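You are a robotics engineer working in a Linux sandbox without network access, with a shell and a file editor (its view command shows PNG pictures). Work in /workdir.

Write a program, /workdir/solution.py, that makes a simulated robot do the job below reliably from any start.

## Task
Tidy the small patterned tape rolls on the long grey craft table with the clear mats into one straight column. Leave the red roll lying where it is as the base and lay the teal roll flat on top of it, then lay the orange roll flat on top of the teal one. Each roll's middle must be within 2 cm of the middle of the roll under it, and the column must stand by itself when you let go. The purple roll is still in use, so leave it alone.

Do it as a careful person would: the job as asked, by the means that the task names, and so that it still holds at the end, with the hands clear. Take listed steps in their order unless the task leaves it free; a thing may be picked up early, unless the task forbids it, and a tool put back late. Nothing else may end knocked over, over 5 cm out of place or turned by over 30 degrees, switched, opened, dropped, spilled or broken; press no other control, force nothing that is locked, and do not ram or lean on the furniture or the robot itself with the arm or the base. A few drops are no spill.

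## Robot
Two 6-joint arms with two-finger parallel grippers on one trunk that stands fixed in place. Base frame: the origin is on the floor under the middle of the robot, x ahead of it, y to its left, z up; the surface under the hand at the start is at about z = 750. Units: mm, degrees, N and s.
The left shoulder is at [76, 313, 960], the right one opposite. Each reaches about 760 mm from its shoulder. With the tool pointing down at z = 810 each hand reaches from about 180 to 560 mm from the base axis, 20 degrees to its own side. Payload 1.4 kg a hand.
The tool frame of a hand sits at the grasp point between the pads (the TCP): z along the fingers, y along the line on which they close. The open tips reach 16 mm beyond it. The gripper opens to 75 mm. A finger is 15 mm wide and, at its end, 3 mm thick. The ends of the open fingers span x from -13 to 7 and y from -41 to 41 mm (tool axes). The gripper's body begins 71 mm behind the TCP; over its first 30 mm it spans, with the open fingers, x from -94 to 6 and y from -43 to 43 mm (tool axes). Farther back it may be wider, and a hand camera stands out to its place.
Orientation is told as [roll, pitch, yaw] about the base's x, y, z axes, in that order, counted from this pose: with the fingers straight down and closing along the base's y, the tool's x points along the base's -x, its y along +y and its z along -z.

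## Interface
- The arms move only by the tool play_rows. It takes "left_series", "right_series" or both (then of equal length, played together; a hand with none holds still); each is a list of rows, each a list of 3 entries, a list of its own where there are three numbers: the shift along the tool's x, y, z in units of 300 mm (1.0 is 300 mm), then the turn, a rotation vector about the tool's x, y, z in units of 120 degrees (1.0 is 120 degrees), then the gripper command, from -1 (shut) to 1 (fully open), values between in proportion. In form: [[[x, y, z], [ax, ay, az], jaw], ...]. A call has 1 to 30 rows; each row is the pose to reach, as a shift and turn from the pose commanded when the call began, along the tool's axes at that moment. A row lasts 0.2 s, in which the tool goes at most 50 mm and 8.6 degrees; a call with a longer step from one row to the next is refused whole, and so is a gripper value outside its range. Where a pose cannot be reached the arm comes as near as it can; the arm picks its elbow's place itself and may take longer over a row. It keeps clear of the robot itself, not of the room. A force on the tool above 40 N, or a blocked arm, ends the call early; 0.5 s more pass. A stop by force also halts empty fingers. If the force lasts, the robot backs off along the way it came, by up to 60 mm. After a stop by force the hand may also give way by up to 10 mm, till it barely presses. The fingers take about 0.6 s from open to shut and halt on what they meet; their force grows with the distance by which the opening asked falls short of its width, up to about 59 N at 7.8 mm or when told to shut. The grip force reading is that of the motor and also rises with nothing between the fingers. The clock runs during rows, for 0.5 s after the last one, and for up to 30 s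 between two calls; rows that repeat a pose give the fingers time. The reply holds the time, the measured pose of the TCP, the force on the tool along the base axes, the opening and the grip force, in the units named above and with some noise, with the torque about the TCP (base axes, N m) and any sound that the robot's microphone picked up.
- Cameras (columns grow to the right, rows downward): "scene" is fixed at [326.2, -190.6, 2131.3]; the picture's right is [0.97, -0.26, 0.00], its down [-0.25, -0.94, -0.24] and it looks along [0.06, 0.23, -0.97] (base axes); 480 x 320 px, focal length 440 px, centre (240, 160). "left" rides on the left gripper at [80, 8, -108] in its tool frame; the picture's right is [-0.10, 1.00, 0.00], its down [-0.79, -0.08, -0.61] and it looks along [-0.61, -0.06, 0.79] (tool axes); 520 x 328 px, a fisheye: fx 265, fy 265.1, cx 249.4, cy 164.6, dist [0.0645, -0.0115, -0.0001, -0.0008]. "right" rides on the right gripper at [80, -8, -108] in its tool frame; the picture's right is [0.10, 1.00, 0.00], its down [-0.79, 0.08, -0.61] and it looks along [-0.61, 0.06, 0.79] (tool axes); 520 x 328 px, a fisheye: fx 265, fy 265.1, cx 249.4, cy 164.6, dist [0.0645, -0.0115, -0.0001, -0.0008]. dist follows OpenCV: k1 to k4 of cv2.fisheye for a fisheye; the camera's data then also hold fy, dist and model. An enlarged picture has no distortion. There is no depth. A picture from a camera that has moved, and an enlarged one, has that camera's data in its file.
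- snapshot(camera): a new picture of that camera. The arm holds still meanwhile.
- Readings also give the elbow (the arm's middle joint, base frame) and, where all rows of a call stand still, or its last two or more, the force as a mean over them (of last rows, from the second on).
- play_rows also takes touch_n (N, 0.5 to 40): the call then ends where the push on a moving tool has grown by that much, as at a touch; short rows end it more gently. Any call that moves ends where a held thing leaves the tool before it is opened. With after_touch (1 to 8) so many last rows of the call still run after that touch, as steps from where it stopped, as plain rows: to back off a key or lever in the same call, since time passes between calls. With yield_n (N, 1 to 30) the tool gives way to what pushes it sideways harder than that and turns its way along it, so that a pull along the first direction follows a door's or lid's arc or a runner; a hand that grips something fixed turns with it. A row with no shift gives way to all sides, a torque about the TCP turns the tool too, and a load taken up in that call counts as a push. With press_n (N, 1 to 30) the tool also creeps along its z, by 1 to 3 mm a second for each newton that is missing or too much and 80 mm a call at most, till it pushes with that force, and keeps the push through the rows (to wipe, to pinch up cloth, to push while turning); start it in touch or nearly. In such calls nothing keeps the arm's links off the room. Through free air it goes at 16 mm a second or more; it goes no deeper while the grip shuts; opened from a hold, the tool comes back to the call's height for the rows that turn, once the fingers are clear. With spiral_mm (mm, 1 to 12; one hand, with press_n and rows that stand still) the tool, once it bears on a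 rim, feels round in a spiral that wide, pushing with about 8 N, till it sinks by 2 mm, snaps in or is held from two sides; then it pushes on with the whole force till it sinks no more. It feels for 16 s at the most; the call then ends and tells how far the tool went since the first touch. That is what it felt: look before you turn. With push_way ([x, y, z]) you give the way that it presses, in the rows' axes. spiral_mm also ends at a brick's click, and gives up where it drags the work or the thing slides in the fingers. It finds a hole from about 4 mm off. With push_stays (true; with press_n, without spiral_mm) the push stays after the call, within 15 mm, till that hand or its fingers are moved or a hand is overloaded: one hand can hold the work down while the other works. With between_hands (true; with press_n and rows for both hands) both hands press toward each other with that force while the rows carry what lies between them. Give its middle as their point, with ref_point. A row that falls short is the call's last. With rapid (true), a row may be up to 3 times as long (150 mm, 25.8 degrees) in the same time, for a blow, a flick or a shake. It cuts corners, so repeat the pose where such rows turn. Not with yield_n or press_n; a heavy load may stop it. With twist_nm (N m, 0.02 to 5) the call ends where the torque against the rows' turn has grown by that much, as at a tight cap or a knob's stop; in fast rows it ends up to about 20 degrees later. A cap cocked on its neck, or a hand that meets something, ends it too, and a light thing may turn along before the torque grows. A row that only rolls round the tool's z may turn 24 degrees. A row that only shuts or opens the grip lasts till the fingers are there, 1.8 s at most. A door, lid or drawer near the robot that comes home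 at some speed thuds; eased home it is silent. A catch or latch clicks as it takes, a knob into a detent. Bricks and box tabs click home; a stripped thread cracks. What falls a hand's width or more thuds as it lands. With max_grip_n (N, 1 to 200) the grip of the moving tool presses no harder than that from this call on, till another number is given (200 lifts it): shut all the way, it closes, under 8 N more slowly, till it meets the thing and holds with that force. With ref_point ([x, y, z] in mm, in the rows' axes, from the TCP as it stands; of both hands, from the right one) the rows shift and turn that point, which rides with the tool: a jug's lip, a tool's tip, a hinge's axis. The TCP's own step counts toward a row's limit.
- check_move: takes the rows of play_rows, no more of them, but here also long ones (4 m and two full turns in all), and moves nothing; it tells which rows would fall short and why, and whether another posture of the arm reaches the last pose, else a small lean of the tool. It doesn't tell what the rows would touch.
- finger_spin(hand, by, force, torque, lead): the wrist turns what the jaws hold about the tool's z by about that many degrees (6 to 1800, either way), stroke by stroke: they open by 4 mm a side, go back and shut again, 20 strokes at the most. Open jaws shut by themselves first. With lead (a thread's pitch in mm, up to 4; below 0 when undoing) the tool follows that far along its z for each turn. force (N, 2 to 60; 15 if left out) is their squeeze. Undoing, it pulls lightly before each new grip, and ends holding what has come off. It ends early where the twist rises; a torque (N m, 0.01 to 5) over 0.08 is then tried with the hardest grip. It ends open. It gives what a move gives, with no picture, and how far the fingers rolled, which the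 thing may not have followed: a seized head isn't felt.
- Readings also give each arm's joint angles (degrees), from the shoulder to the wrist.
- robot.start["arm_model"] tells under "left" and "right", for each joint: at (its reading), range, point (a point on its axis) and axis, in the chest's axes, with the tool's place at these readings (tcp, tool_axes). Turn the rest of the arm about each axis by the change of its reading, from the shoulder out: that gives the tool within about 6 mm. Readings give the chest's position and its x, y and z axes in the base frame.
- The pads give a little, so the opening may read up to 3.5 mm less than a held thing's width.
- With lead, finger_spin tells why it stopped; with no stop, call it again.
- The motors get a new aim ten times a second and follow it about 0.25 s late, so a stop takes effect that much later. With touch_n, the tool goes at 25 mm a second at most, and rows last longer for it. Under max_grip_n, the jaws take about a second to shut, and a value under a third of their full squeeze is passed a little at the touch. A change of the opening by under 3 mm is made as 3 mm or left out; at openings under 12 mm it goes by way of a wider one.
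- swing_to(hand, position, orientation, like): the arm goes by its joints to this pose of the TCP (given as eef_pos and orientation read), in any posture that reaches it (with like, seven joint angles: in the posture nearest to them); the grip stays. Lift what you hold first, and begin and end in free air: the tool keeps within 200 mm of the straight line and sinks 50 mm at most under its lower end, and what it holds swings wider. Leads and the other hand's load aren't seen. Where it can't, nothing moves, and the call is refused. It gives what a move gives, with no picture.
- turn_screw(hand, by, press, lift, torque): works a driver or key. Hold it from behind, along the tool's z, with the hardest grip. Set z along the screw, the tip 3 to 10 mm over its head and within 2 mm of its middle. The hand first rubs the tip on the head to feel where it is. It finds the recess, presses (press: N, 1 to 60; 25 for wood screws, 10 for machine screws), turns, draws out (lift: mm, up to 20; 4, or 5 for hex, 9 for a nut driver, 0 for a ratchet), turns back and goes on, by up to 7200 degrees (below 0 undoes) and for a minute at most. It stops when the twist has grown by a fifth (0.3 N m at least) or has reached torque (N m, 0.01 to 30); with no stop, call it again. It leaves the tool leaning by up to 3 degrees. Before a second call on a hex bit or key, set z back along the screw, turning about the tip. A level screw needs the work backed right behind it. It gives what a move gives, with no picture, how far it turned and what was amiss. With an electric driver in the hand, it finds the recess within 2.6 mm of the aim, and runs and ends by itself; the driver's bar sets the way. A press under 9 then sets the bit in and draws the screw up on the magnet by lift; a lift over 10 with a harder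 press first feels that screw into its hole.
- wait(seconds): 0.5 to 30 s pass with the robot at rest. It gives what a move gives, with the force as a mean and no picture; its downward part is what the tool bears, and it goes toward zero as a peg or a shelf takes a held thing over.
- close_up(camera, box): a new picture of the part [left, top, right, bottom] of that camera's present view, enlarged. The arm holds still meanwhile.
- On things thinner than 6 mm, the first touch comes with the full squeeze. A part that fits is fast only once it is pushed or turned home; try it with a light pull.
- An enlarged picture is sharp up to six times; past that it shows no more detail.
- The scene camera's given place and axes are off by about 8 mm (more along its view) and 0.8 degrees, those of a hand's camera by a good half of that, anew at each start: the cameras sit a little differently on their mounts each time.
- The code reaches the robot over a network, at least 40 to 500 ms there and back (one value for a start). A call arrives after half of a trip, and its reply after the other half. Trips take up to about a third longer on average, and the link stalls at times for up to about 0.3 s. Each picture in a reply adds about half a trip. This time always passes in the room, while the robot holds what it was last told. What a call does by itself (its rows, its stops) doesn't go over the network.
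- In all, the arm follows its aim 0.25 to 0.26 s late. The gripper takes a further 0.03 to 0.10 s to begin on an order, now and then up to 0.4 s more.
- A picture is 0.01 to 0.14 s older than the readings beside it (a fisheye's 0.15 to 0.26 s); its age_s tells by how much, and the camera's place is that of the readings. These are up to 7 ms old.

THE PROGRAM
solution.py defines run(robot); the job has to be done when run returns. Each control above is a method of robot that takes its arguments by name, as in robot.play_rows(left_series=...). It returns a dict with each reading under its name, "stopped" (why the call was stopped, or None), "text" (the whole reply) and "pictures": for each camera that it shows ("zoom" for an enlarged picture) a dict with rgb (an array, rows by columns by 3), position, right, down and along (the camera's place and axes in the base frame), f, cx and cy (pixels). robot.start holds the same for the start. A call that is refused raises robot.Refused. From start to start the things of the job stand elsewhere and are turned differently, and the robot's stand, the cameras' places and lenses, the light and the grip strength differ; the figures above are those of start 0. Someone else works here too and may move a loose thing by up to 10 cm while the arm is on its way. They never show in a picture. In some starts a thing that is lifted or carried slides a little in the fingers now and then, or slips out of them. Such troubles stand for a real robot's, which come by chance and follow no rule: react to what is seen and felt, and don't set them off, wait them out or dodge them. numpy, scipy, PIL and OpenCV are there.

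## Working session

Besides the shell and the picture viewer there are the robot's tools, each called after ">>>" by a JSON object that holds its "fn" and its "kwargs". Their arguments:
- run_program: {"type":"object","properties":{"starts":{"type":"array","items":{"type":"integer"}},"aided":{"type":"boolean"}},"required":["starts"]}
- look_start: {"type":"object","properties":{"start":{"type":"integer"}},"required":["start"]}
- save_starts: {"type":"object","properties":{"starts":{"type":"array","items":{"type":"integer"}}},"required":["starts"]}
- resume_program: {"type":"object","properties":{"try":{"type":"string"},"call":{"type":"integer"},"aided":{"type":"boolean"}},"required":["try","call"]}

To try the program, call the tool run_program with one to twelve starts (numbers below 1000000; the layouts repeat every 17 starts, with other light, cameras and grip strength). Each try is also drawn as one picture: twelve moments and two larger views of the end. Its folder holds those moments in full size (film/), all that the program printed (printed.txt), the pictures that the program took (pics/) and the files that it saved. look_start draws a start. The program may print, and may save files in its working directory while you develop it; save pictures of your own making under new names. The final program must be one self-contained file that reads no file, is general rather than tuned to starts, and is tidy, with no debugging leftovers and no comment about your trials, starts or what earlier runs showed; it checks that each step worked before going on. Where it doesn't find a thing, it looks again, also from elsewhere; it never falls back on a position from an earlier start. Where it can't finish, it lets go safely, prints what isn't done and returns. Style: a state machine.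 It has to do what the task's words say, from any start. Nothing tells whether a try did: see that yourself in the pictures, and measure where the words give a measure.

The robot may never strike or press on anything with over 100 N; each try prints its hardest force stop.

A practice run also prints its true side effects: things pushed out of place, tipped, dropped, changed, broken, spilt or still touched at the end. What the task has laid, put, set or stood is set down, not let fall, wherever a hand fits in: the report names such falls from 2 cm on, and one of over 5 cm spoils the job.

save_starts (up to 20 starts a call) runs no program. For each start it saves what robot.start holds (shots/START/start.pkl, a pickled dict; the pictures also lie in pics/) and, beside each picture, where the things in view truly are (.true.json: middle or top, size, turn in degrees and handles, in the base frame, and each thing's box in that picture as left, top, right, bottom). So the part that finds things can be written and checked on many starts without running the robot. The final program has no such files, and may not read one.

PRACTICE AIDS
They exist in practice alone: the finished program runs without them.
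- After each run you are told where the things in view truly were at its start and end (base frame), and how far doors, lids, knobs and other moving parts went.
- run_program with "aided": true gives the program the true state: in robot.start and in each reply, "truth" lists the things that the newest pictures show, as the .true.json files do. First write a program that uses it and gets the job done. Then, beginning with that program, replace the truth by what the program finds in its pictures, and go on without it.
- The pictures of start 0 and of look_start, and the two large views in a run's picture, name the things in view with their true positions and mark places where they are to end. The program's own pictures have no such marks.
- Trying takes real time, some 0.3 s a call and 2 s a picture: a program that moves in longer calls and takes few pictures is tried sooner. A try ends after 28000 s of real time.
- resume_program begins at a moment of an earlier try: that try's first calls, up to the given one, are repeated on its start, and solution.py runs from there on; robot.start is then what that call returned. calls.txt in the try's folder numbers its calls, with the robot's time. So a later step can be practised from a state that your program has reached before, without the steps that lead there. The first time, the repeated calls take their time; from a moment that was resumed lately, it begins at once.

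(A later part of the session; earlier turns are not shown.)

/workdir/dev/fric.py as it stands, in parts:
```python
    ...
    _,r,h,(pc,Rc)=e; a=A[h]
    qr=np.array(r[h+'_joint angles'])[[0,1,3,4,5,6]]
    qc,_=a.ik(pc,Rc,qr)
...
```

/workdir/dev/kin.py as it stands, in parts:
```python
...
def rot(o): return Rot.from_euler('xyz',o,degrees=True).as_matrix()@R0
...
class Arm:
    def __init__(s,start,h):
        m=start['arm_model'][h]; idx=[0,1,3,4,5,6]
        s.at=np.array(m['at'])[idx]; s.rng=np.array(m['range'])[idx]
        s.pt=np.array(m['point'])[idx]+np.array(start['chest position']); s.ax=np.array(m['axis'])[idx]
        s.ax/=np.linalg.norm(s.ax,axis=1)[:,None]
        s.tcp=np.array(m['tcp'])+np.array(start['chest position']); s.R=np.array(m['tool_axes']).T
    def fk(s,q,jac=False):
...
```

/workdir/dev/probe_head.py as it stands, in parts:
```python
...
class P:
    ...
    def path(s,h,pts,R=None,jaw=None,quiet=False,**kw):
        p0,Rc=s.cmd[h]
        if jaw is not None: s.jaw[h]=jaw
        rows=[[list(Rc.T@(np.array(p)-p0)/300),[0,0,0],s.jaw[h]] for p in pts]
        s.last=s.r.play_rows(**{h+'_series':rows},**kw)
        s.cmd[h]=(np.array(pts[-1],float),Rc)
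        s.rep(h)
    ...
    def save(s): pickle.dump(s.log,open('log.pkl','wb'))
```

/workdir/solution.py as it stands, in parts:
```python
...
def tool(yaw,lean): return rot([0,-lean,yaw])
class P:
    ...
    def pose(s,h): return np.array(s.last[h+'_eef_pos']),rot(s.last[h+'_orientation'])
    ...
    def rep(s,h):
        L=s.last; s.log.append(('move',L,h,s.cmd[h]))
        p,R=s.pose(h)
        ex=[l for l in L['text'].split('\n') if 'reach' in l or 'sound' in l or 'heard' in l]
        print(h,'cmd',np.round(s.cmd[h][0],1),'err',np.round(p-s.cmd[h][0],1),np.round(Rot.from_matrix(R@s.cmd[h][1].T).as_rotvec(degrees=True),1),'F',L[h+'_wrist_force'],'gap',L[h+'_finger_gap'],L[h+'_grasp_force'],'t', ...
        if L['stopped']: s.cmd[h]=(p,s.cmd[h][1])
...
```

View /workdir/m1.png

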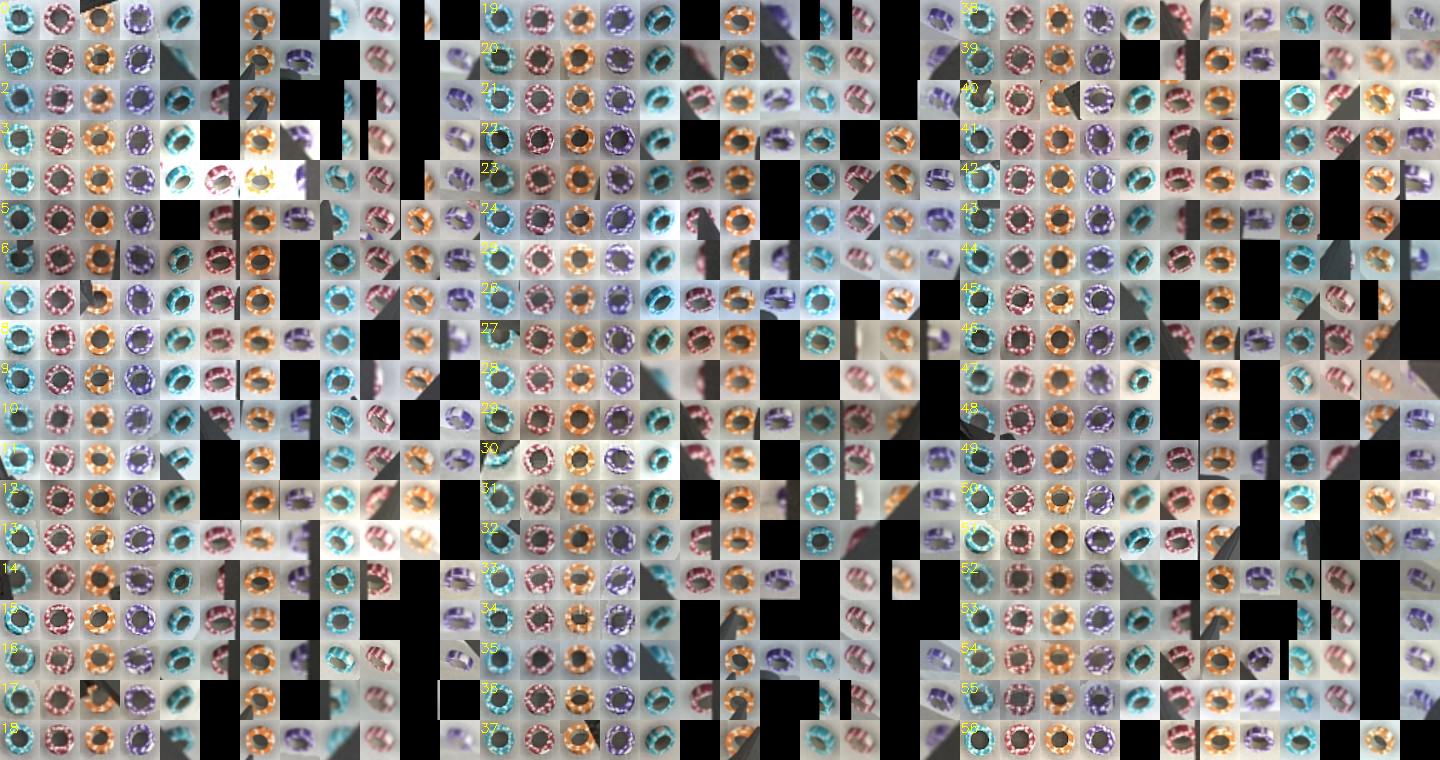

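```bash
cd /workdir; cat > dev/vis.py <<'EOF'
import cv2
import numpy as np
from scipy.ndimage import gaussian_filter1d, map_coordinates
from scipy.spatial.transform import Rotation

UP = np.array([0.0, 0.0, 1.0])
RADIUS, BORE, HEIGHT = 24.0, 15.0, 15.0
HUES = {"red": (347, 20), "orange": (32, 24), "teal": (190, 28), "purple": (260, 28)}


def unit(v):
    return v / np.maximum(np.linalg.norm(v, axis=-1, keepdims=True), 1e-9)


def turn(rotvec):
    return Rotation.from_rotvec(rotvec).as_matrix()


class Roll:
    def __init__(self, middle, axis=UP, support=0.0, seen=0.0):
        self.middle, self.axis = np.array(middle, float), unit(np.array(axis, float))
        self.support, self.seen = support, seen

    def rim(self, angles, radius, height, toward):
        e1 = toward - self.middle
        e1 = unit(e1 - (e1 @ self.axis) * self.axis)
        e2 = np.cross(self.axis, e1)
        out = np.outer(np.cos(angles), e1) + np.outer(np.sin(angles), e2)
        return self.middle + radius * out + np.outer(np.broadcast_to(height, len(out)), self.axis), out

    def hull(self):
        angles = np.linspace(0, 2 * np.pi, 24, endpoint=False)
        return np.vstack([self.rim(angles, RADIUS, h, self.middle + [9, 5, 1])[0] for h in (-HEIGHT / 2, HEIGHT / 2)])

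    def outline(self, eye):
        sight = eye - self.middle
        side = np.arccos(min(1.0, RADIUS / max(np.linalg.norm(np.cross(sight, self.axis)), 1e-6)))
        angles = np.linspace(-np.pi, np.pi, 72, endpoint=False)
        outer = self.rim(angles, RADIUS, np.where(abs(angles) < side, -HEIGHT / 2, HEIGHT / 2), eye)
        inner = self.rim(np.linspace(-np.pi, np.pi, 48, endpoint=False), BORE, HEIGHT / 2, eye)
        count = int(round(7 * np.linalg.norm(np.cross(unit(sight), self.axis))))
        steps = (np.arange(count) + 0.5) / max(count, 1) - 0.5
        wall = self.rim(np.repeat([-side, side], count), RADIUS, np.tile(steps * HEIGHT, 2), eye)
        points = np.vstack([outer[0], inner[0], wall[0]])
        along = np.vstack([np.cross(self.axis, outer[1]), np.cross(self.axis, inner[1]), np.tile(self.axis, (2 * count, 1))])
        return points, along, np.vstack([outer[1], -inner[1], wall[1]])


class View:
    def __init__(self, picture):
        self.picture = picture
        self.eye = np.array(picture["position"], float)
        self.axes = np.array([picture["right"], picture["down"], picture["along"]], float)
        rgb = picture["rgb"].astype(np.float32)
        value, low = rgb.max(2), rgb.min(2)
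        pale = (value - low < 0.25 * value) & (value >= np.percentile(value, 50))
        white = np.median(rgb[pale], axis=0) if pale.any() else np.full(3, 200.0)
        rgb = cv2.GaussianBlur(rgb / white.astype(np.float32), (0, 0), 0.6)
        a = rgb[..., 0] - (rgb[..., 1] + rgb[..., 2]) / 2
        b = (rgb[..., 1] - rgb[..., 2]) * 0.866
        self.value, self.chroma, self.hue = rgb.max(2), np.hypot(a, b), np.degrees(np.arctan2(b, a))
        self.covered = np.zeros(value.shape, np.uint8)

    def project(self, points):
        p = self.picture
        local = (points - self.eye) @ self.axes.T
        if p.get("model") == "fisheye":
            off = np.maximum(np.hypot(local[..., 0], local[..., 1]), 1e-9)
            angle = np.minimum(np.arctan2(off, local[..., 2]), 1.4)
            scale = angle * np.polyval([*p["dist"][::-1], 1.0], angle ** 2) / off
        else:
            scale = 1 / np.maximum(local[..., 2], 1e-3)
        return local[..., :2] * scale[..., None] * [p["f"], p.get("fy", p["f"])] + [p["cx"] - 0.5, p["cy"] - 0.5]

    def sample(self, image, pixels, outside=0.0):
        return map_coordinates(image, [pixels[..., 1], pixels[..., 0]], order=1, cval=outside)

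    def tint(self, colour):
        hue, width = HUES[colour]
        off = abs((self.hue - hue + 180) % 360 - 180)
        return self.chroma * np.clip((width - off) / 8 + 0.5, 0, 1)

    def mask(self, bodies):
        covered = np.zeros(self.value.shape, np.uint8)
        for body in bodies:
            corners = np.clip(self.project(body), -2000, 2000).round().astype(np.int32)
            cv2.fillConvexPoly(covered, cv2.convexHull(corners), 1)
        return cv2.dilate(covered, np.ones((5, 5), np.uint8)).astype(np.float32)

    def candidates(self, colour, low, high, level, bodies=()):
        coloured = np.clip((self.tint(colour) / (self.value + 0.1) - 0.08) / 0.2, 0, 1)
        covered = self.mask(bodies)
        xs, ys = np.meshgrid(np.arange(low[0], high[0], 3.0), np.arange(low[1], high[1], 3.0))
        places = np.stack([xs.ravel(), ys.ravel(), np.full(xs.size, level)], 1)

        def ring(count, radius, near, far):
            e1 = unit((self.eye - places) * [1, 1, 0])[:, None]
            angles = (np.arange(count)[None, :, None] + 0.5) * 2 * np.pi / count
            points = places[:, None] + radius * (np.cos(angles) * e1 + np.sin(angles) * np.cross(UP, e1))
            pixels = self.project(points + np.where(np.cos(angles) > 0, near, far) * UP)
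            free = self.sample(covered, pixels, 1.0) < 0.5
            return (self.sample(coloured, pixels) * free).sum(1) / np.maximum(free.sum(1), 0.6 * count)

        top = HEIGHT / 2
        places = places[ring(6, (RADIUS + BORE) / 2, top, top) > 0.15]
        score = (ring(24, (RADIUS + BORE) / 2, top, top) - ring(8, BORE / 2, top, top)
                 - ring(24, RADIUS + 8, -top, top))
        found = []
        while len(found) < 3 and len(score) and score.max() > 0.25:
            best = score.argmax()
            found.append(Roll(places[best], support=score[best]))
            score[np.linalg.norm(places - places[best], axis=1) < RADIUS] = 0
        return found

    def fit(self, colour, guess, bodies=(), slack=5.0, shift_sd=30.0, tilt_sd=5.0):
        tint, covered = self.tint(colour), self.mask(bodies)
        roll = Roll(guess.middle, guess.axis)
        pixel = np.linalg.norm(self.eye - roll.middle) / self.picture["f"]
        offsets = np.arange(-2.5 * slack / pixel - 3, 2.5 * slack / pixel + 3, 0.5)
        finest = max(0.4, 1.0 * pixel)
        for width in np.geomspace(max(slack, finest), finest, 10) / pixel:
            points, along, outward = roll.outline(self.eye)
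            at = self.project(points)
            tangent = unit(self.project(points + 0.1 * along) - at)
            across = tangent[:, ::-1] * [1, -1]
            across *= np.sign(((self.project(points + 0.1 * outward) - at) * across).sum(1))[:, None]
            free = self.sample(covered, at, 1.0) < 0.5
            lines = at[:, None] + offsets[None, :, None] * across[:, None]
            drop = -gaussian_filter1d(self.sample(tint, lines), max(1.2, 0.3 * width), axis=1, order=1)
            drop *= self.sample(covered, lines, 1.0) < 0.5
            best = np.clip((drop * np.exp(-0.5 * (offsets / (1.5 * width)) ** 2)).argmax(1), 1, len(offsets) - 2)
            before, peak, after = (drop[np.arange(len(at)), best + k] for k in (-1, 0, 1))
            miss = offsets[best] + 0.5 * np.clip(0.5 * (after - before) / np.maximum(2 * peak - before - after, 1e-6), -1, 1)
            if free.sum() < 15 or peak[free].max() <= 0:
                return roll
            strength = np.clip(peak / max(np.percentile(peak[free], 75), 1e-3), 0, 1) * free
            tilts = np.linalg.svd(roll.axis[None])[2][1:]
            moves = [*np.eye(3), *(np.cross(t, points - roll.middle) for t in tilts)]
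            slope = np.stack([((self.project(points + 0.01 * m) - at) * across).sum(1) / 0.01 for m in moves], 1)
            prior = np.diag([shift_sd ** -2] * 3 + [np.radians(tilt_sd) ** -2] * 2)
            back = np.r_[guess.middle - roll.middle, tilts @ np.cross(roll.axis, guess.axis)]
            step = np.zeros(5)
            for _ in range(4):
                weight = strength ** 2 / (1 + ((miss - slope @ step) / (0.6 * width)) ** 2) ** 2 / width ** 2
                step = np.linalg.solve(slope.T @ (weight[:, None] * slope) + prior, slope.T @ (weight * miss) + prior @ back)
            roll = Roll(roll.middle + step[:3], turn(step[3:] @ tilts) @ roll.axis)
        inside, outside = (self.sample(tint, at + s * (1.0 / pixel + 1) * across) for s in (-1, 1))
        good = free & (abs(miss - slope @ step) < 1.5 * width) & (inside - outside > 0.06) & (outside < 0.6 * inside)
        roll.support, roll.seen = good.sum() / free.sum(), free.mean()
        self.dbg = (at, across, miss - slope @ step, strength, good, free)
        return roll
EOF
cat > dev/t1.py <<'EOF'
import sys; sys.path.insert(0,'dev')
import vis, pickle, time
from vis import *
from PIL import Image
np.set_printoptions(linewidth=200,suppress=True,precision=2)
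L=pickle.load(open('runs/002_start0/log.pkl','rb'))
pics=[(k,c,p) for k,r in L[1:] for c,p in r['pictures'].items()]
def draw(v,roll,S=4):
    at,across,miss,st,good,free=v.dbg
    im=cv2.resize(v.picture['rgb'],None,fx=S,fy=S,interpolation=cv2.INTER_CUBIC)
    for a,g,f in zip(at,good,free):
        cv2.circle(im,tuple(((a+0.5)*S).astype(int)),2,(0,255,0) if g else (255,0,0) if f else (0,0,0),-1)
    c=((at.mean(0)+.5)*S).astype(int); w=int(np.ptp(at,axis=0).max()*S*0.65)
    return cv2.resize(cv2.getRectSubPix(im,(2*w,2*w),tuple(c.astype(float))),(380,380))
if __name__=='__main__':
  for R,B,H in [(24,15,15),(24,14.5,15),(24,15,16),(25,15,15)]:
    vis.RADIUS,vis.BORE,vis.HEIGHT=R,B,H
    print(R,B,H); tiles=[]
    for k,c,p in pics[:7]:
        v=View(p); t=time.time()
        cs=v.candidates('teal',[400,200],[650,450],759.5)
        r=v.fit('teal',cs[0],tilt_sd=10)
        at,across,miss,st,good,free=v.dbg
        print(c,len(cs),cs[0].middle,round(cs[0].support,2),'->',r.middle,np.degrees(r.axis[:2]),round(r.support,2),'res outer/inner/wall',[round(float(np.median(miss[s])),2) for s in (slice(0,72),slice(72,120),slice(120,None))],round(float(np.median(abs(miss[good]))),2),round(time.time()-t,2))
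        tiles.append(draw(v,r))
  tiles.append(tiles[0]*0)
  Image.fromarray(np.vstack([np.hstack(tiles[:4]),np.hstack(tiles[4:8])])).save('m1.png')
EOF
python3 dev/t1.py
```

```text
24 15 15
zoom 1 [514.  335.  759.5] 0.91 -> [512.1  327.57 780.79] [ 2.64 -1.16] 0.93 res outer/inner/wall [-0.01, -0.55, -0.1] 0.28 0.03
left 1 [529.  332.  759.5] 0.85 -> [526.2  332.09 765.3 ] [-1.73 -1.27] 0.91 res outer/inner/wall [-0.14, -0.44, 0.24] 0.34 0.03
left 1 [526.  332.  759.5] 0.89 -> [524.11 332.14 765.02] [-0.94 -1.04] 0.86 res outer/inner/wall [-0.16, -0.55, 0.27] 0.35 0.03
left 1 [526.  332.  759.5] 0.88 -> [523.76 332.56 764.94] [-0.46 -0.47] 0.87 res outer/inner/wall [-0.05, -0.71, 0.19] 0.38 0.03
left 1 [526.  332.  759.5] 0.89 -> [523.64 332.51 764.16] [-0.54 -0.19] 0.87 res outer/inner/wall [-0.05, -0.87, 0.18] 0.4 0.03
zoom 1 [526.  332.  759.5] 0.87 -> [523.56 332.64 764.45] [-0.78  0.21] 0.64 res outer/inner/wall [-0.13, -2.08, 0.18] 0.33 0.03
left 1 [526.  332.  759.5] 0.88 -> [523.2  332.62 764.34] [-0.24 -0.  ] 0.84 res outer/inner/wall [-0.14, -0.95, 0.16] 0.31 0.03
24 14.5 15
zoom 1 [514.  335.  759.5] 0.91 -> [511.92 327.19 781.65] [ 1.71 -3.75] 0.95 res outer/inner/wall [-0.03, -0.88, -0.39] 0.41 0.02
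left 1 [529.  332.  759.5] 0.85 -> [526.2  332.1  764.89] [-4.45 -1.5 ] 0.86 res outer/inner/wall [-0.09, -0.95, 0.18] 0.38 0.02
left 1 [526.  332.  759.5] 0.9 -> [524.   332.19 764.74] [-3.04 -1.08] 0.74 res outer/inner/wall [-0.11, -1.23, 0.36] 0.33 0.02
left 1 [526.  332.  759.5] 0.88 -> [523.45 332.61 765.04] [-1.73 -0.13] 0.71 res outer/inner/wall [-0.05, -1.55, 0.16] 0.29 0.03
left 1 [526.  332.  759.5] 0.89 -> [523.39 332.55 764.16] [-1.78  0.41] 0.69 res outer/inner/wall [-0.05, -1.46, 0.11] 0.3 0.03
zoom 1 [529.  332.  759.5] 0.87 -> [523.4  332.66 764.39] [-2.14  0.38] 0.58 res outer/inner/wall [-0.14, -3.73, -0.0] 0.3 0.03
left 1 [529.  332.  759.5] 0.87 -> [522.98 332.66 764.32] [-1.38  0.66] 0.67 res outer/inner/wall [-0.08, -1.78, 0.07] 0.23 0.03
24 15 16
zoom 1 [514.  335.  759.5] 0.92 -> [512.77 329.53 775.55] [ 2.96 -1.93] 0.93 res outer/inner/wall [-0.07, -0.57, -0.35] 0.28 0.02
left 1 [529.  332.  759.5] 0.86 -> [526.48 332.13 764.36] [-2.59 -1.72] 0.9 res outer/inner/wall [-0.16, -0.43, 0.36] 0.32 0.02
left 1 [526.  332.  759.5] 0.89 -> [524.12 332.17 764.56] [-1.12 -1.27] 0.83 res outer/inner/wall [-0.21, -0.55, 0.29] 0.37 0.03
left 1 [526.  332.  759.5] 0.89 -> [523.7  332.57 764.52] [-0.41 -0.51] 0.87 res outer/inner/wall [-0.06, -0.74, 0.16] 0.38 0.03
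left 1 [526.  332.  759.5] 0.89 -> [523.61 332.5  763.7 ] [-0.52 -0.2 ] 0.83 res outer/inner/wall [-0.11, -0.87, 0.15] 0.36 0.03
zoom 1 [526.  332.  759.5] 0.87 -> [523.54 332.65 763.97] [-0.75  0.16] 0.62 res outer/inner/wall [-0.15, -2.08, 0.12] 0.34 0.04
left 1 [526.  332.  759.5] 0.88 -> [523.21 332.61 763.82] [-0.27  0.01] 0.77 res outer/inner/wall [-0.1, -0.96, 0.15] 0.28 0.03
25 15 15
zoom 1 [514.  335.  759.5] 0.91 -> [516.35 339.28 749.2 ] [-2.45 -7.72] 0.94 res outer/inner/wall [-0.23, -0.84, -0.12] 0.37 0.02
left 1 [529.  329.  759.5] 0.87 -> [529.79 331.7  755.53] [-4.42 -1.19] 0.88 res outer/inner/wall [-0.09, -0.97, 0.15] 0.39 0.02
left 1 [526.  332.  759.5] 0.9 -> [527.35 331.98 757.2 ] [-3.32 -0.76] 0.7 res outer/inner/wall [-0.11, -1.39, 0.35] 0.28 0.02
left 1 [526.  332.  759.5] 0.89 -> [526.88 332.43 758.87] [-1.96 -0.04] 0.69 res outer/inner/wall [-0.06, -1.62, 0.15] 0.33 0.03
left 1 [526.  332.  759.5] 0.89 -> [526.7  332.37 758.66] [-2.04  0.56] 0.71 res outer/inner/wall [-0.06, -1.46, 0.13] 0.31 0.03
zoom 1 [526.  332.  759.5] 0.87 -> [526.69 332.46 758.91] [-2.36  0.49] 0.63 res outer/inner/wall [-0.07, -4.11, -0.02] 0.32 0.03
left 1 [526.  332.  759.5] 0.88 -> [526.32 332.48 759.26] [-1.57  0.81] 0.66 res outer/inner/wall [-0.07, -1.98, 0.07] 0.22 0.03
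```

```bash
cd /workdir; sed -i 's/for R,B,H in .*/for R,B,H in [(24,15.5,15),(24,15.7,15),(24.5,16,15),(24.5,16,16),(25,16.2,15),(24.6,16,15)]:/' dev/t1.py; python3 dev/t1.py
```

```text
24 15.5 15
zoom 1 [514.  335.  759.5] 0.91 -> [512.48 328.6  777.97] [ 1.83 -5.85] 0.95 res outer/inner/wall [0.02, -0.17, -0.5] 0.27 0.02
left 1 [529.  329.  759.5] 0.86 -> [526.58 332.05 764.38] [-0.29 -1.78] 0.9 res outer/inner/wall [-0.06, -0.11, 0.48] 0.27 0.03
left 1 [526.  332.  759.5] 0.89 -> [524.54 332.13 764.34] [ 0.24 -1.76] 0.83 res outer/inner/wall [-0.03, -0.12, 0.31] 0.26 0.03
left 1 [526.  332.  759.5] 0.89 -> [524.3  332.57 764.44] [ 0.45 -1.13] 0.89 res outer/inner/wall [-0.06, -0.13, 0.44] 0.25 0.03
left 1 [526.  332.  759.5] 0.89 -> [524.1  332.48 763.88] [ 0.41 -0.73] 0.88 res outer/inner/wall [-0.15, -0.12, 0.38] 0.31 0.03
zoom 1 [526.  332.  759.5] 0.87 -> [523.77 332.62 764.55] [ 0.54 -0.16] 0.91 res outer/inner/wall [-0.19, -0.29, 0.45] 0.43 0.04
left 1 [526.  332.  759.5] 0.88 -> [523.59 332.65 764.27] [ 0.68 -0.6 ] 0.91 res outer/inner/wall [-0.18, -0.17, 0.27] 0.28 0.03
24 15.7 15
zoom 1 [514.  335.  759.5] 0.91 -> [512.54 328.77 777.46] [ 2.32 -8.27] 0.95 res outer/inner/wall [0.02, -0.09, -0.27] 0.27 0.02
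left 1 [529.  329.  759.5] 0.87 -> [526.69 332.03 764.08] [ 0.33 -2.06] 0.9 res outer/inner/wall [-0.05, -0.0, 0.54] 0.29 0.03
left 1 [526.  332.  759.5] 0.89 -> [524.61 332.13 764.17] [ 0.93 -1.99] 0.84 res outer/inner/wall [0.03, 0.02, 0.32] 0.3 0.03
left 1 [526.  332.  759.5] 0.89 -> [524.45 332.57 764.2 ] [ 0.96 -1.37] 0.89 res outer/inner/wall [0.01, 0.03, 0.48] 0.27 0.03
left 1 [526.  332.  759.5] 0.89 -> [524.38 332.48 763.49] [ 0.82 -0.84] 0.89 res outer/inner/wall [0.01, -0.03, 0.55] 0.32 0.03
zoom 1 [526.  332.  759.5] 0.87 -> [524.07 332.62 764.17] [ 0.87 -0.22] 0.91 res outer/inner/wall [-0.01, 0.13, 0.75] 0.39 0.04
left 1 [526.  332.  759.5] 0.88 -> [523.91 332.62 763.85] [ 1.01 -0.71] 0.91 res outer/inner/wall [-0.06, -0.02, 0.45] 0.32 0.03
24.5 16 15
zoom 1 [514.  335.  759.5] 0.91 -> [515.19 335.98 758.35] [ 1.92 -7.97] 0.94 res outer/inner/wall [-0.13, -0.07, -0.31] 0.27 0.02
left 1 [529.  329.  759.5] 0.88 -> [528.49 331.84 759.47] [ 0.47 -1.93] 0.9 res outer/inner/wall [-0.05, -0.0, 0.47] 0.31 0.03
left 1 [526.  332.  759.5] 0.9 -> [526.28 332.03 760.46] [ 0.94 -1.88] 0.83 res outer/inner/wall [0.03, -0.02, 0.3] 0.27 0.03
left 1 [526.  332.  759.5] 0.89 -> [526.12 332.48 761.23] [ 0.96 -1.34] 0.89 res outer/inner/wall [0.03, 0.03, 0.45] 0.25 0.03
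left 1 [526.  332.  759.5] 0.89 -> [526.   332.38 760.83] [ 0.81 -0.8 ] 0.89 res outer/inner/wall [-0.01, -0.04, 0.52] 0.3 0.03
zoom 1 [526.  332.  759.5] 0.87 -> [525.7  332.52 761.5 ] [ 0.84 -0.21] 0.91 res outer/inner/wall [-0.01, 0.08, 0.68] 0.39 0.04
left 1 [526.  332.  759.5] 0.88 -> [525.51 332.53 761.45] [ 1.03 -0.69] 0.91 res outer/inner/wall [-0.06, -0.02, 0.37] 0.32 0.03
24.5 16 16
zoom 1 [514.  335.  759.5] 0.91 -> [515.53 337.02 755.54] [ 1.68 -8.44] 0.95 res outer/inner/wall [-0.13, -0.07, -0.28] 0.25 0.02
left 1 [529.  329.  759.5] 0.88 -> [528.78 331.84 758.39] [-0.06 -2.11] 0.9 res outer/inner/wall [-0.05, 0.03, 0.58] 0.27 0.03
left 1 [526.  332.  759.5] 0.9 -> [526.41 332.05 759.74] [ 0.69 -2.08] 0.83 res outer/inner/wall [0.01, 0.01, 0.36] 0.26 0.03
left 1 [526.  332.  759.5] 0.89 -> [526.13 332.49 760.71] [ 0.93 -1.38] 0.89 res outer/inner/wall [-0.05, 0.04, 0.45] 0.28 0.03
left 1 [526.  332.  759.5] 0.9 -> [525.78 332.4  760.59] [ 1.01 -0.91] 0.88 res outer/inner/wall [-0.07, -0.03, 0.39] 0.32 0.03
zoom 1 [526.  332.  759.5] 0.88 -> [525.73 332.51 760.95] [ 0.8  -0.18] 0.88 res outer/inner/wall [-0.05, 0.06, 0.77] 0.38 0.04
left 1 [526.  332.  759.5] 0.89 -> [525.39 332.54 761.07] [ 1.12 -0.7 ] 0.9 res outer/inner/wall [-0.08, -0.02, 0.31] 0.34 0.03
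25 16.2 15
zoom 1 [514.  335.  759.5] 0.91 -> [517.79 343.11 739.47] [ 1.47 -6.12] 0.96 res outer/inner/wall [-0.16, -0.03, -0.59] 0.26 0.02
left 1 [529.  329.  759.5] 0.89 -> [530.26 331.65 754.91] [ 0.27 -1.65] 0.91 res outer/inner/wall [-0.03, -0.09, 0.39] 0.28 0.03
left 1 [526.  332.  759.5] 0.89 -> [527.86 331.92 756.93] [ 0.71 -1.63] 0.84 res outer/inner/wall [-0.03, -0.09, 0.24] 0.29 0.03
left 1 [526.  332.  759.5] 0.89 -> [527.74 332.38 758.34] [ 0.71 -1.16] 0.89 res outer/inner/wall [0.02, -0.06, 0.41] 0.23 0.03
left 1 [526.  332.  759.5] 0.9 -> [527.51 332.27 758.32] [ 0.56 -0.72] 0.9 res outer/inner/wall [-0.02, -0.1, 0.41] 0.28 0.03
zoom 2 [526.  332.  759.5] 0.87 -> [527.18 332.43 759.03] [ 0.65 -0.2 ] 0.91 res outer/inner/wall [-0.13, -0.22, 0.48] 0.38 0.04
left 1 [526.  332.  759.5] 0.89 -> [527.03 332.46 759.16] [ 0.82 -0.6 ] 0.91 res outer/inner/wall [-0.12, -0.12, 0.27] 0.29 0.03
24.6 16 15
zoom 1 [514.  335.  759.5] 0.91 -> [515.75 337.54 754.28] [ 2.15 -7.54] 0.96 res outer/inner/wall [-0.11, -0.16, -0.49] 0.27 0.02
left 1 [529.  329.  759.5] 0.88 -> [528.81 331.8  758.62] [ 0.32 -1.8 ] 0.91 res outer/inner/wall [-0.05, -0.05, 0.44] 0.29 0.03
left 1 [526.  332.  759.5] 0.9 -> [526.6  332.01 759.76] [ 0.74 -1.81] 0.83 res outer/inner/wall [0.01, -0.08, 0.29] 0.27 0.03
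left 1 [526.  332.  759.5] 0.89 -> [526.43 332.46 760.67] [ 0.79 -1.26] 0.89 res outer/inner/wall [0.02, -0.01, 0.44] 0.26 0.03
left 1 [526.  332.  759.5] 0.89 -> [526.27 332.36 760.38] [ 0.65 -0.75] 0.89 res outer/inner/wall [-0.04, -0.06, 0.47] 0.29 0.03
zoom 1 [526.  332.  759.5] 0.87 -> [525.95 332.51 761.07] [ 0.72 -0.19] 0.91 res outer/inner/wall [-0.09, -0.09, 0.6] 0.4 0.04
left 1 [526.  332.  759.5] 0.89 -> [525.78 332.52 761.05] [ 0.9  -0.64] 0.91 res outer/inner/wall [-0.1, -0.07, 0.34] 0.31 0.03
```

View /workdir/m1.png

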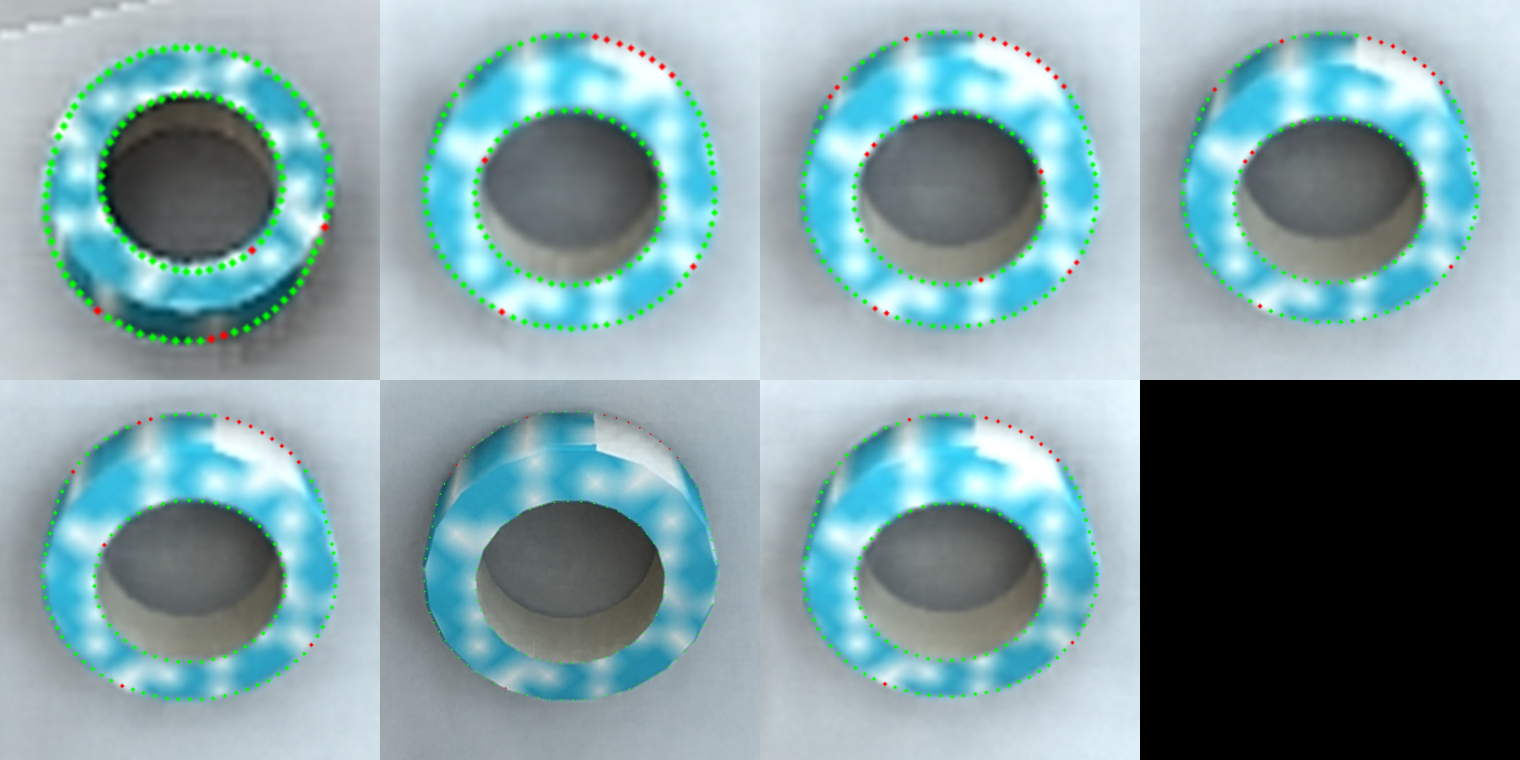

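```bash
cd /workdir; sed -i 's/^RADIUS, BORE, HEIGHT = .*/RADIUS, BORE, HEIGHT = 24.7, 16.05, 15.0/' dev/vis.py; cat > dev/t2.py <<'EOF'
import sys; sys.path.insert(0,'dev')
from vis import *
from kin import rot
import pickle
from PIL import Image
from scipy.optimize import least_squares
np.set_printoptions(linewidth=200,suppress=True,precision=2)
out={'left':[],'right':[]}; acc={}
for i in range(57):
    s=pickle.load(open(f'shots/{i}/start.pkl','rb'))
    for h in ('left','right'):
        v=View(s['pictures'][h]); R=rot(s[h+'_orientation']); p=np.array(s[h+'_eef_pos'])
        A=[]
        for sg in (-1,1):
            a=v.project(p+R@np.array([7,sg*39,16.]))
            S=4
            x0,y0=int(a[0])-30,int(a[1])-30
            big=cv2.resize(v.value[y0:y0+70,x0:x0+60],None,fx=S,fy=S,interpolation=cv2.INTER_CUBIC)
            lo,hi=np.percentile(big,3),np.percentile(big,70)
            m=(big<(lo+hi)/2).astype(np.uint8)
            if m[:20].any() or v.chroma[y0:y0+70,x0:x0+60].max()>0.15: A=None;break
            ys,xs=np.nonzero(m); top=ys.min()
            A.append([(xs[ys<top+4].mean()+.5)/S-.5+x0,top/S-.5+y0])
        if A is None: continue
        A=np.array(A); out[h].append(A.ravel())
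        # apex shift in the tool frame with the given camera
        r=least_squares(lambda d:(v.project(p+(np.array([[7,-39,16.],[7,39,16]])+d)@R.T)-A).ravel(),np.zeros(3))
        acc.setdefault(h,[]).append(np.r_[r.x,np.abs(r.fun).max()])
        for k,sg in enumerate((-1,1)):
            zz,yy=np.meshgrid(np.arange(25,-45,-0.2),np.arange(-20,25,0.1),indexing='ij')
            P=np.stack([np.full_like(zz,7),sg*(37.5+yy),zz],-1)+r.x
            im=v.sample(v.value,v.project(p+P@R.T))
            im=(im-np.percentile(im,5))/(np.percentile(im,80)-np.percentile(im,5))
            acc.setdefault((h,sg),[]).append(im)
for h in out:
    print(h,len(out[h]),np.mean(out[h],0),np.std(out[h],0),'shift',np.mean(acc[h],0),np.std(acc[h],0),np.abs(acc[h]).max(0))
ims=[np.median(acc[(h,sg)],0) for h in out for sg in (-1,1)]
Image.fromarray(np.clip(np.hstack(ims)*200+30,0,255).astype(np.uint8)).save('m1.png')
for z in (17,16,15.6,15,14,12,10,8,6,4,0,-5,-10,-15,-20,-25,-30,-40):
    row=int(round((25-z)/0.2)); t=[]
    for im in ims:
        d=np.nonzero(im[row]<0.5)[0]; t.append((round(d.min()*.1-20,1),round(d.max()*.1-20,1)) if len(d) else None)
    print(z,[tuple(map(float,x)) if x else None for x in t])
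EOF
python3 dev/t2.py
```

```text
left 31 [179.01 140.57 322.13 127.7 ] [6.14 3.43 9.42 4.67] shift [-0.31  0.89 -2.56  0.72] [4.79 3.81 6.5  1.73] [13.83  9.38 23.82  7.68]
right 21 [179.59 126.13 319.82 138.92] [7.38 5.4  4.1  5.24] shift [-0.87  0.4  -0.39  0.55] [4.87 3.3  7.06 1.22] [16.48 11.98 26.91  5.92]
17 [None, None, None, None]
16 [None, None, (1.0, 1.9), None]
15.6 [(0.8, 2.5), (0.8, 1.9), (0.3, 2.2), (1.3, 2.0)]
15 [(0.0, 2.8), (0.1, 2.2), (-0.2, 2.5), (0.3, 2.5)]
14 [(-0.6, 3.0), (-0.6, 2.6), (-0.6, 2.7), (-0.5, 2.8)]
12 [(-1.5, 3.3), (-1.2, 2.9), (-1.2, 3.0), (-1.3, 3.2)]
10 [(-2.2, 3.7), (-1.6, 3.3), (-1.7, 3.4), (-2.1, 3.5)]
8 [(-2.9, 4.0), (-2.1, 3.6), (-2.1, 3.7), (-2.8, 3.8)]
6 [(-3.6, 4.4), (-2.6, 4.0), (-2.6, 4.1), (-3.6, 4.2)]
4 [(-4.3, 4.7), (-3.1, 4.4), (-3.1, 4.4), (-4.3, 4.6)]
0 [(-5.7, 5.4), (-3.9, 5.1), (-4.0, 5.2), (-5.7, 5.3)]
-5 [(-6.8, 6.3), (-4.7, 6.0), (-4.8, 6.0), (-6.9, 6.1)]
-10 [(-8.0, 7.3), (-5.3, 6.9), (-5.5, 6.9), (-8.1, 7.1)]
-15 [(-9.0, 9.0), (-6.1, 8.8), (-6.1, 8.9), (-9.1, 9.0)]
-20 [(-10.0, 11.2), (-6.8, 10.9), (-6.9, 11.1), (-10.3, 11.1)]
-25 [(-11.0, 13.3), (-7.5, 13.0), (-7.6, 13.2), (-11.3, 13.1)]
-30 [(-11.9, 15.3), (-8.0, 15.0), (-8.2, 15.4), (-12.4, 15.2)]
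-40 [(-13.6, 19.5), (-9.2, 19.3), (-9.3, 19.6), (-14.1, 19.4)]
```

View /workdir/m1.png

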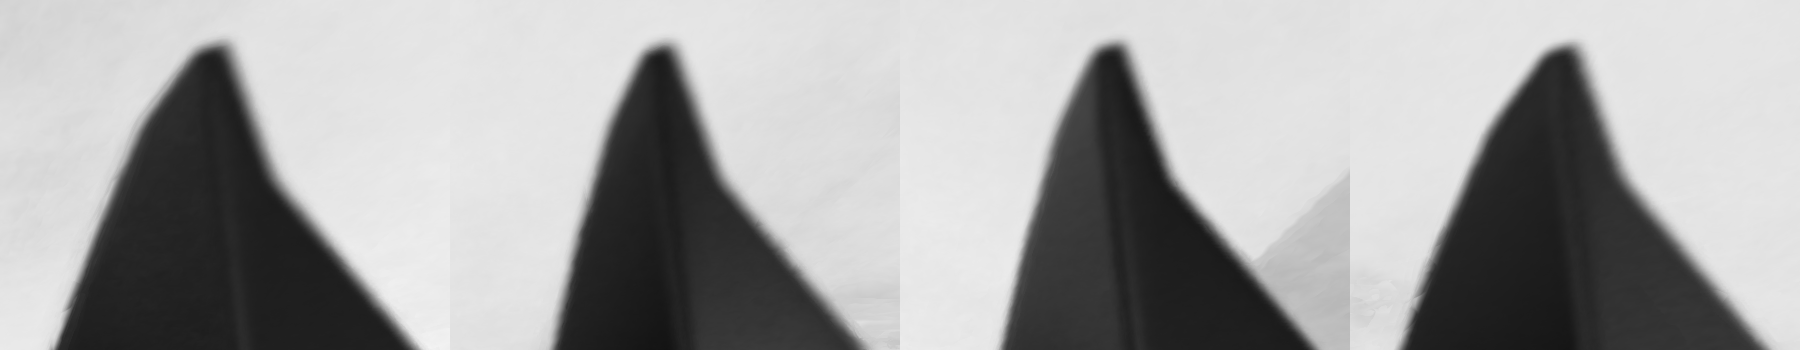

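```bash
cd /workdir; cat > dev/main.py <<'EOF'
"""Stacks the teal and then the orange tape roll on the red one.

The scene camera finds the rolls roughly. A hand camera then measures each roll's
place and tilt against the fingertips, by fitting a ring to its outline. The hand
leans away from its shoulder as far as the reach asks, equally at both ends of the
way, so that the roll stays level. Units: mm, degrees and N.
"""
import cv2
import numpy as np
from scipy.ndimage import gaussian_filter1d, map_coordinates
from scipy.spatial.transform import Rotation

UP = np.array([0.0, 0.0, 1.0])

# The rolls and the table.
COLUMN = ("red", "teal", "orange")                 # from the bottom up
HUES = {"red": (347, 20), "orange": (32, 24), "teal": (190, 28), "purple": (260, 28)}
RADIUS, BORE, HEIGHT = 24.7, 16.05, 15.0
ON_TABLE = 752.0 + HEIGHT / 2                      # height of a lying roll's middle
AREA = ((260, -480), (840, 520))                   # the part of the table that is searched

# The hand, in its tool frame.
GRIP_POINT = np.array([2.5, 0.0, 13.0])            # where a roll's middle is taken
FINGER_OUTLINE = np.array([[-24.7, 0, -10.4], [-3, 0, 16], [7, 0.4, 15.7], [7, 2.4, 16],
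                           [7, 7.1, -11.5], [7, 13.1, -25]])   # y counts from the pad outward
FINGER_BASE = np.array([[7, 0, -71], [7, 33, -71], [-70, 0, -66]])
CAMERA_BODY, CAMERA_RADIUS = np.array([94.0, 0.0, -125.0]), 18.0
CLOSE_VIEW = [125, 15, 375, 205]                   # hand picture round the fingertips
OPEN_GAP, FULL_GAP, GRIP_FORCE = 68.0, 75.0, 25.0
JOINT_PLAY = np.radians([0.12, 0.65, 0.45, 0.35, 0.27, 0.25])   # lead that friction asks for
LEAST_ELBOW = 20.0

# How the job is done.
LEANS = range(20, 46, 5)
HOVER_UP, HOVER_BACK = 55.0, 25.0
WELL_PLACED, STILL_GOOD = 6.0, 13.0                # offsets from the roll underneath
MOST_GRIPS, MOST_STEPS = 10, 150


def unit(v):
    return v / np.maximum(np.linalg.norm(v, axis=-1, keepdims=True), 1e-9)


def turn(rotvec):
    return Rotation.from_rotvec(rotvec).as_matrix()


def rotvec(matrix):
    return Rotation.from_matrix(matrix).as_rotvec()


def levelling(axis):
    """The rotation vector that turns this axis upright."""
    return unit(np.cross(axis, UP)) * np.arccos(np.clip(axis[2], -1, 1))


def tool_axes(roll, pitch, yaw):
    return Rotation.from_euler("xyz", [roll, pitch, yaw], degrees=True).as_matrix() @ np.diag([-1.0, 1.0, -1.0])


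def apart(a, b):
    """Horizontal distance."""
    return float(np.hypot(*(a - b)[:2]))


def above(point, axes, up, back=0.0):
    """A point higher up and drawn back along the hand's heading."""
    return point + up * UP + back * unit(axes[:, 0] * [1, 1, 0])


class Roll:
    """A roll's pose. seen: the share of its outline in view; support: the share of that found."""

    def __init__(self, middle, axis=UP, support=0.0, seen=0.0):
        self.middle, self.axis = np.array(middle, float), unit(np.array(axis, float))
        self.support, self.seen = support, seen

    @property
    def tilt(self):
        return float(np.degrees(np.arccos(min(1.0, abs(self.axis[2])))))

    def moved(self, rotation, pivot, to):
        return Roll(to + rotation @ (self.middle - pivot), rotation @ self.axis, self.support, self.seen)

    def rim(self, angles, radius, heights, toward):
        """Points round the axis, counted from the side facing `toward`, and their outward ways."""
        first = unit(np.cross(np.cross(self.axis, toward - self.middle), self.axis))
        outward = np.outer(np.cos(angles), first) + np.outer(np.sin(angles), np.cross(self.axis, first))
        return self.middle + radius * outward + np.outer(heights * np.ones(len(angles)), self.axis), outward

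    def hull(self):
        angles = np.linspace(0, 4 * np.pi, 48, endpoint=False)
        return self.rim(angles, RADIUS, np.repeat([-HEIGHT / 2, HEIGHT / 2], 24), np.zeros(3))[0]

    def outline(self, eye):
        """The edges seen from there: points, their tangents and their ways out of the tape."""
        sight = eye - self.middle
        aside = np.linalg.norm(np.cross(sight, self.axis))
        flank = np.arccos(RADIUS / max(aside, RADIUS))
        angles = np.linspace(-np.pi, np.pi, 72, endpoint=False)
        outer, out = self.rim(angles, RADIUS, np.where(abs(angles) < flank, -HEIGHT / 2, HEIGHT / 2), eye)
        inner, into = self.rim(np.linspace(-np.pi, np.pi, 48, endpoint=False), BORE, HEIGHT / 2, eye)
        count = int(round(7 * aside / np.linalg.norm(sight)))
        heights = HEIGHT * ((np.arange(count) + 0.5) / max(count, 1) - 0.5)
        wall, off = self.rim(np.repeat([-flank, flank], count), RADIUS, np.tile(heights, 2), eye)
        tangents = [np.cross(self.axis, out), np.cross(self.axis, into), np.tile(self.axis, (2 * count, 1))]
        return np.vstack([outer, inner, wall]), np.vstack(tangents), np.vstack([out, -into, off])


class View:
    """A white-balanced picture with its camera. `bodies` are convex point sets that hide things."""

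    def __init__(self, picture):
        self.picture = picture
        self.eye = np.array(picture["position"], float)
        self.axes = np.array([picture["right"], picture["down"], picture["along"]], float)
        self.bodies = []
        rgb = picture["rgb"].astype(np.float32)
        value = rgb.max(2)
        pale = (value - rgb.min(2) < 0.25 * value) & (value >= np.median(value))
        white = np.median(rgb[pale], axis=0) if pale.any() else np.full(3, 200, np.float32)
        rgb = cv2.GaussianBlur(rgb / white, (0, 0), 0.6)
        a, b = rgb[..., 0] - (rgb[..., 1] + rgb[..., 2]) / 2, (rgb[..., 1] - rgb[..., 2]) * 0.866
        self.value, self.chroma, self.hue = rgb.max(2), np.hypot(a, b), np.degrees(np.arctan2(b, a))

    def project(self, points):
        lens = self.picture
        local = (points - self.eye) @ self.axes.T
        if lens.get("model") == "fisheye":
            off = np.maximum(np.hypot(local[..., 0], local[..., 1]), 1e-9)
            angle = np.minimum(np.arctan2(off, local[..., 2]), 1.4)
            scale = angle * np.polyval([*lens["dist"][::-1], 1.0], angle ** 2) / off
        else:
            scale = 1 / np.maximum(local[..., 2], 1e-3)
        focal = [lens["f"], lens.get("fy", lens["f"])]
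        return local[..., :2] * scale[..., None] * focal + [lens["cx"] - 0.5, lens["cy"] - 0.5]

    @staticmethod
    def sample(image, pixels, outside=0.0):
        return map_coordinates(image, [pixels[..., 1], pixels[..., 0]], order=1, cval=outside)

    def across(self, points, tangents, outward):
        """The pixels of edge points, and the edge's outward normals in the picture."""
        at = self.project(points)
        normals = unit(self.project(points + 0.1 * tangents) - at)[:, ::-1] * [1, -1]
        side = np.sign(((self.project(points + 0.1 * outward) - at) * normals).sum(1))
        return at, normals * side[:, None]

    def tint(self, colour):
        hue, width = HUES[colour]
        off = abs((self.hue - hue + 180) % 360 - 180)
        return self.chroma * np.clip((width - off) / 8 + 0.5, 0, 1)

    def hidden(self):
        mask = np.zeros(self.value.shape, np.uint8)
        for body in self.bodies:
            corners = np.clip(self.project(body), -2000, 2000).round().astype(np.int32)
            cv2.fillConvexPoly(mask, cv2.convexHull(corners), 1)
        return cv2.dilate(mask, np.ones((5, 5), np.uint8)).astype(np.float32)

    def candidates(self, colour, low, high, level):
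        """The places in a rectangle, at this height, that look most like a lying roll."""
        coloured = np.clip((self.tint(colour) / (self.value + 0.1) - 0.08) / 0.2, 0, 1)
        hidden = self.hidden()
        xs, ys = np.meshgrid(np.arange(low[0], high[0], 3.0), np.arange(low[1], high[1], 3.0))
        places = np.stack([xs.ravel(), ys.ravel(), np.full(xs.size, level)], 1)

        def ring(count, radius, near_height=HEIGHT / 2):
            near = unit((self.eye - places) * [1, 1, 0])[:, None]
            angles = (np.arange(count)[None, :, None] + 0.5) * 2 * np.pi / count
            points = places[:, None] + radius * (np.cos(angles) * near + np.sin(angles) * np.cross(UP, near))
            pixels = self.project(points + np.where(np.cos(angles) > 0, near_height, HEIGHT / 2) * UP)
            free = self.sample(hidden, pixels, 1.0) < 0.5
            return (self.sample(coloured, pixels) * free).sum(1) / np.maximum(free.sum(1), 0.6 * count)

        face = (RADIUS + BORE) / 2
        places = places[ring(6, face) > 0.15]
        score = ring(24, face) - ring(8, BORE / 2) - ring(24, RADIUS + 8, -HEIGHT / 2)
        found = []
        while len(found) < 3 and len(score) and score.max() > 0.25:
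            best = places[score.argmax()]
            found.append(Roll(best))
            score[np.linalg.norm(places - best, axis=1) < RADIUS] = 0
        return found

    def fit(self, colour, guess, slack=5.0, shift_sd=(30, 30, 30), tilt_sd=8.0):
        """Draws the outline of a guessed roll, some `slack` off, onto the colour's edges."""
        tint, hidden = self.tint(colour), self.hidden()
        roll = Roll(guess.middle, guess.axis)
        per_mm = self.picture["f"] / np.linalg.norm(self.eye - roll.middle)
        offsets = np.arange(-2.5 * slack * per_mm - 3, 2.5 * slack * per_mm + 3, 0.5)
        prior = np.diag(1 / np.r_[shift_sd, np.radians([tilt_sd, tilt_sd])] ** 2)
        finest = max(1.0, 0.4 * per_mm)
        for width in np.geomspace(max(slack * per_mm, finest), finest, 10):
            points, tangents, outward = roll.outline(self.eye)
            at, normals = self.across(points, tangents, outward)
            free = self.sample(hidden, at, 1.0) < 0.5
            if free.sum() < 15:
                return Roll(guess.middle, guess.axis)
            miss, strength = self.edges(tint, hidden, at, normals, offsets, width)
            strength = free * np.clip(strength / max(np.percentile(strength[free], 75), 1e-3), 0, 1)
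            hinges = np.linalg.svd(roll.axis[None])[2][1:]
            motions = [*np.eye(3), *(np.cross(hinge, points - roll.middle) for hinge in hinges)]
            slope = np.stack([((self.project(points + 0.01 * m) - at) * normals).sum(1) / 0.01 for m in motions], 1)
            to_guess = np.r_[guess.middle - roll.middle, hinges @ np.cross(roll.axis, guess.axis)]
            step = np.zeros(5)
            for _ in range(4):
                weight = (strength / width / (1 + ((miss - slope @ step) / (0.6 * width)) ** 2)) ** 2
                step = np.linalg.solve(slope.T @ (weight[:, None] * slope) + prior,
                                       slope.T @ (weight * miss) + prior @ to_guess)
            roll = Roll(roll.middle + step[:3], turn(step[3:] @ hinges) @ roll.axis)
        inside, outside = (self.sample(tint, at + way * (per_mm + 1) * normals) for way in (-1, 1))
        found = (abs(miss - slope @ step) < 1.5 * finest) & (inside - outside > 0.06) & (outside < 0.6 * inside)
        return Roll(roll.middle, roll.axis, found[free].mean(), free.mean())

    def edges(self, tint, hidden, at, normals, offsets, width):
        """How far along each normal the colour ends, and how sharply."""
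        lines = at[:, None] + offsets[None, :, None] * normals[:, None]
        drop = -gaussian_filter1d(self.sample(tint, lines), max(1.2, 0.3 * width), axis=1, order=1)
        drop *= self.sample(hidden, lines, 1.0) < 0.5
        best = np.clip((drop * np.exp(-0.5 * (offsets / (1.5 * width)) ** 2)).argmax(1), 1, len(offsets) - 2)
        before, peak, after = (drop[np.arange(len(at)), best + k] for k in (-1, 0, 1))
        between = np.clip(0.5 * (after - before) / np.maximum(2 * peak - before - after, 1e-6), -1, 1)
        return offsets[best] + 0.5 * between, peak

    def search(self, colour, low, high, level):
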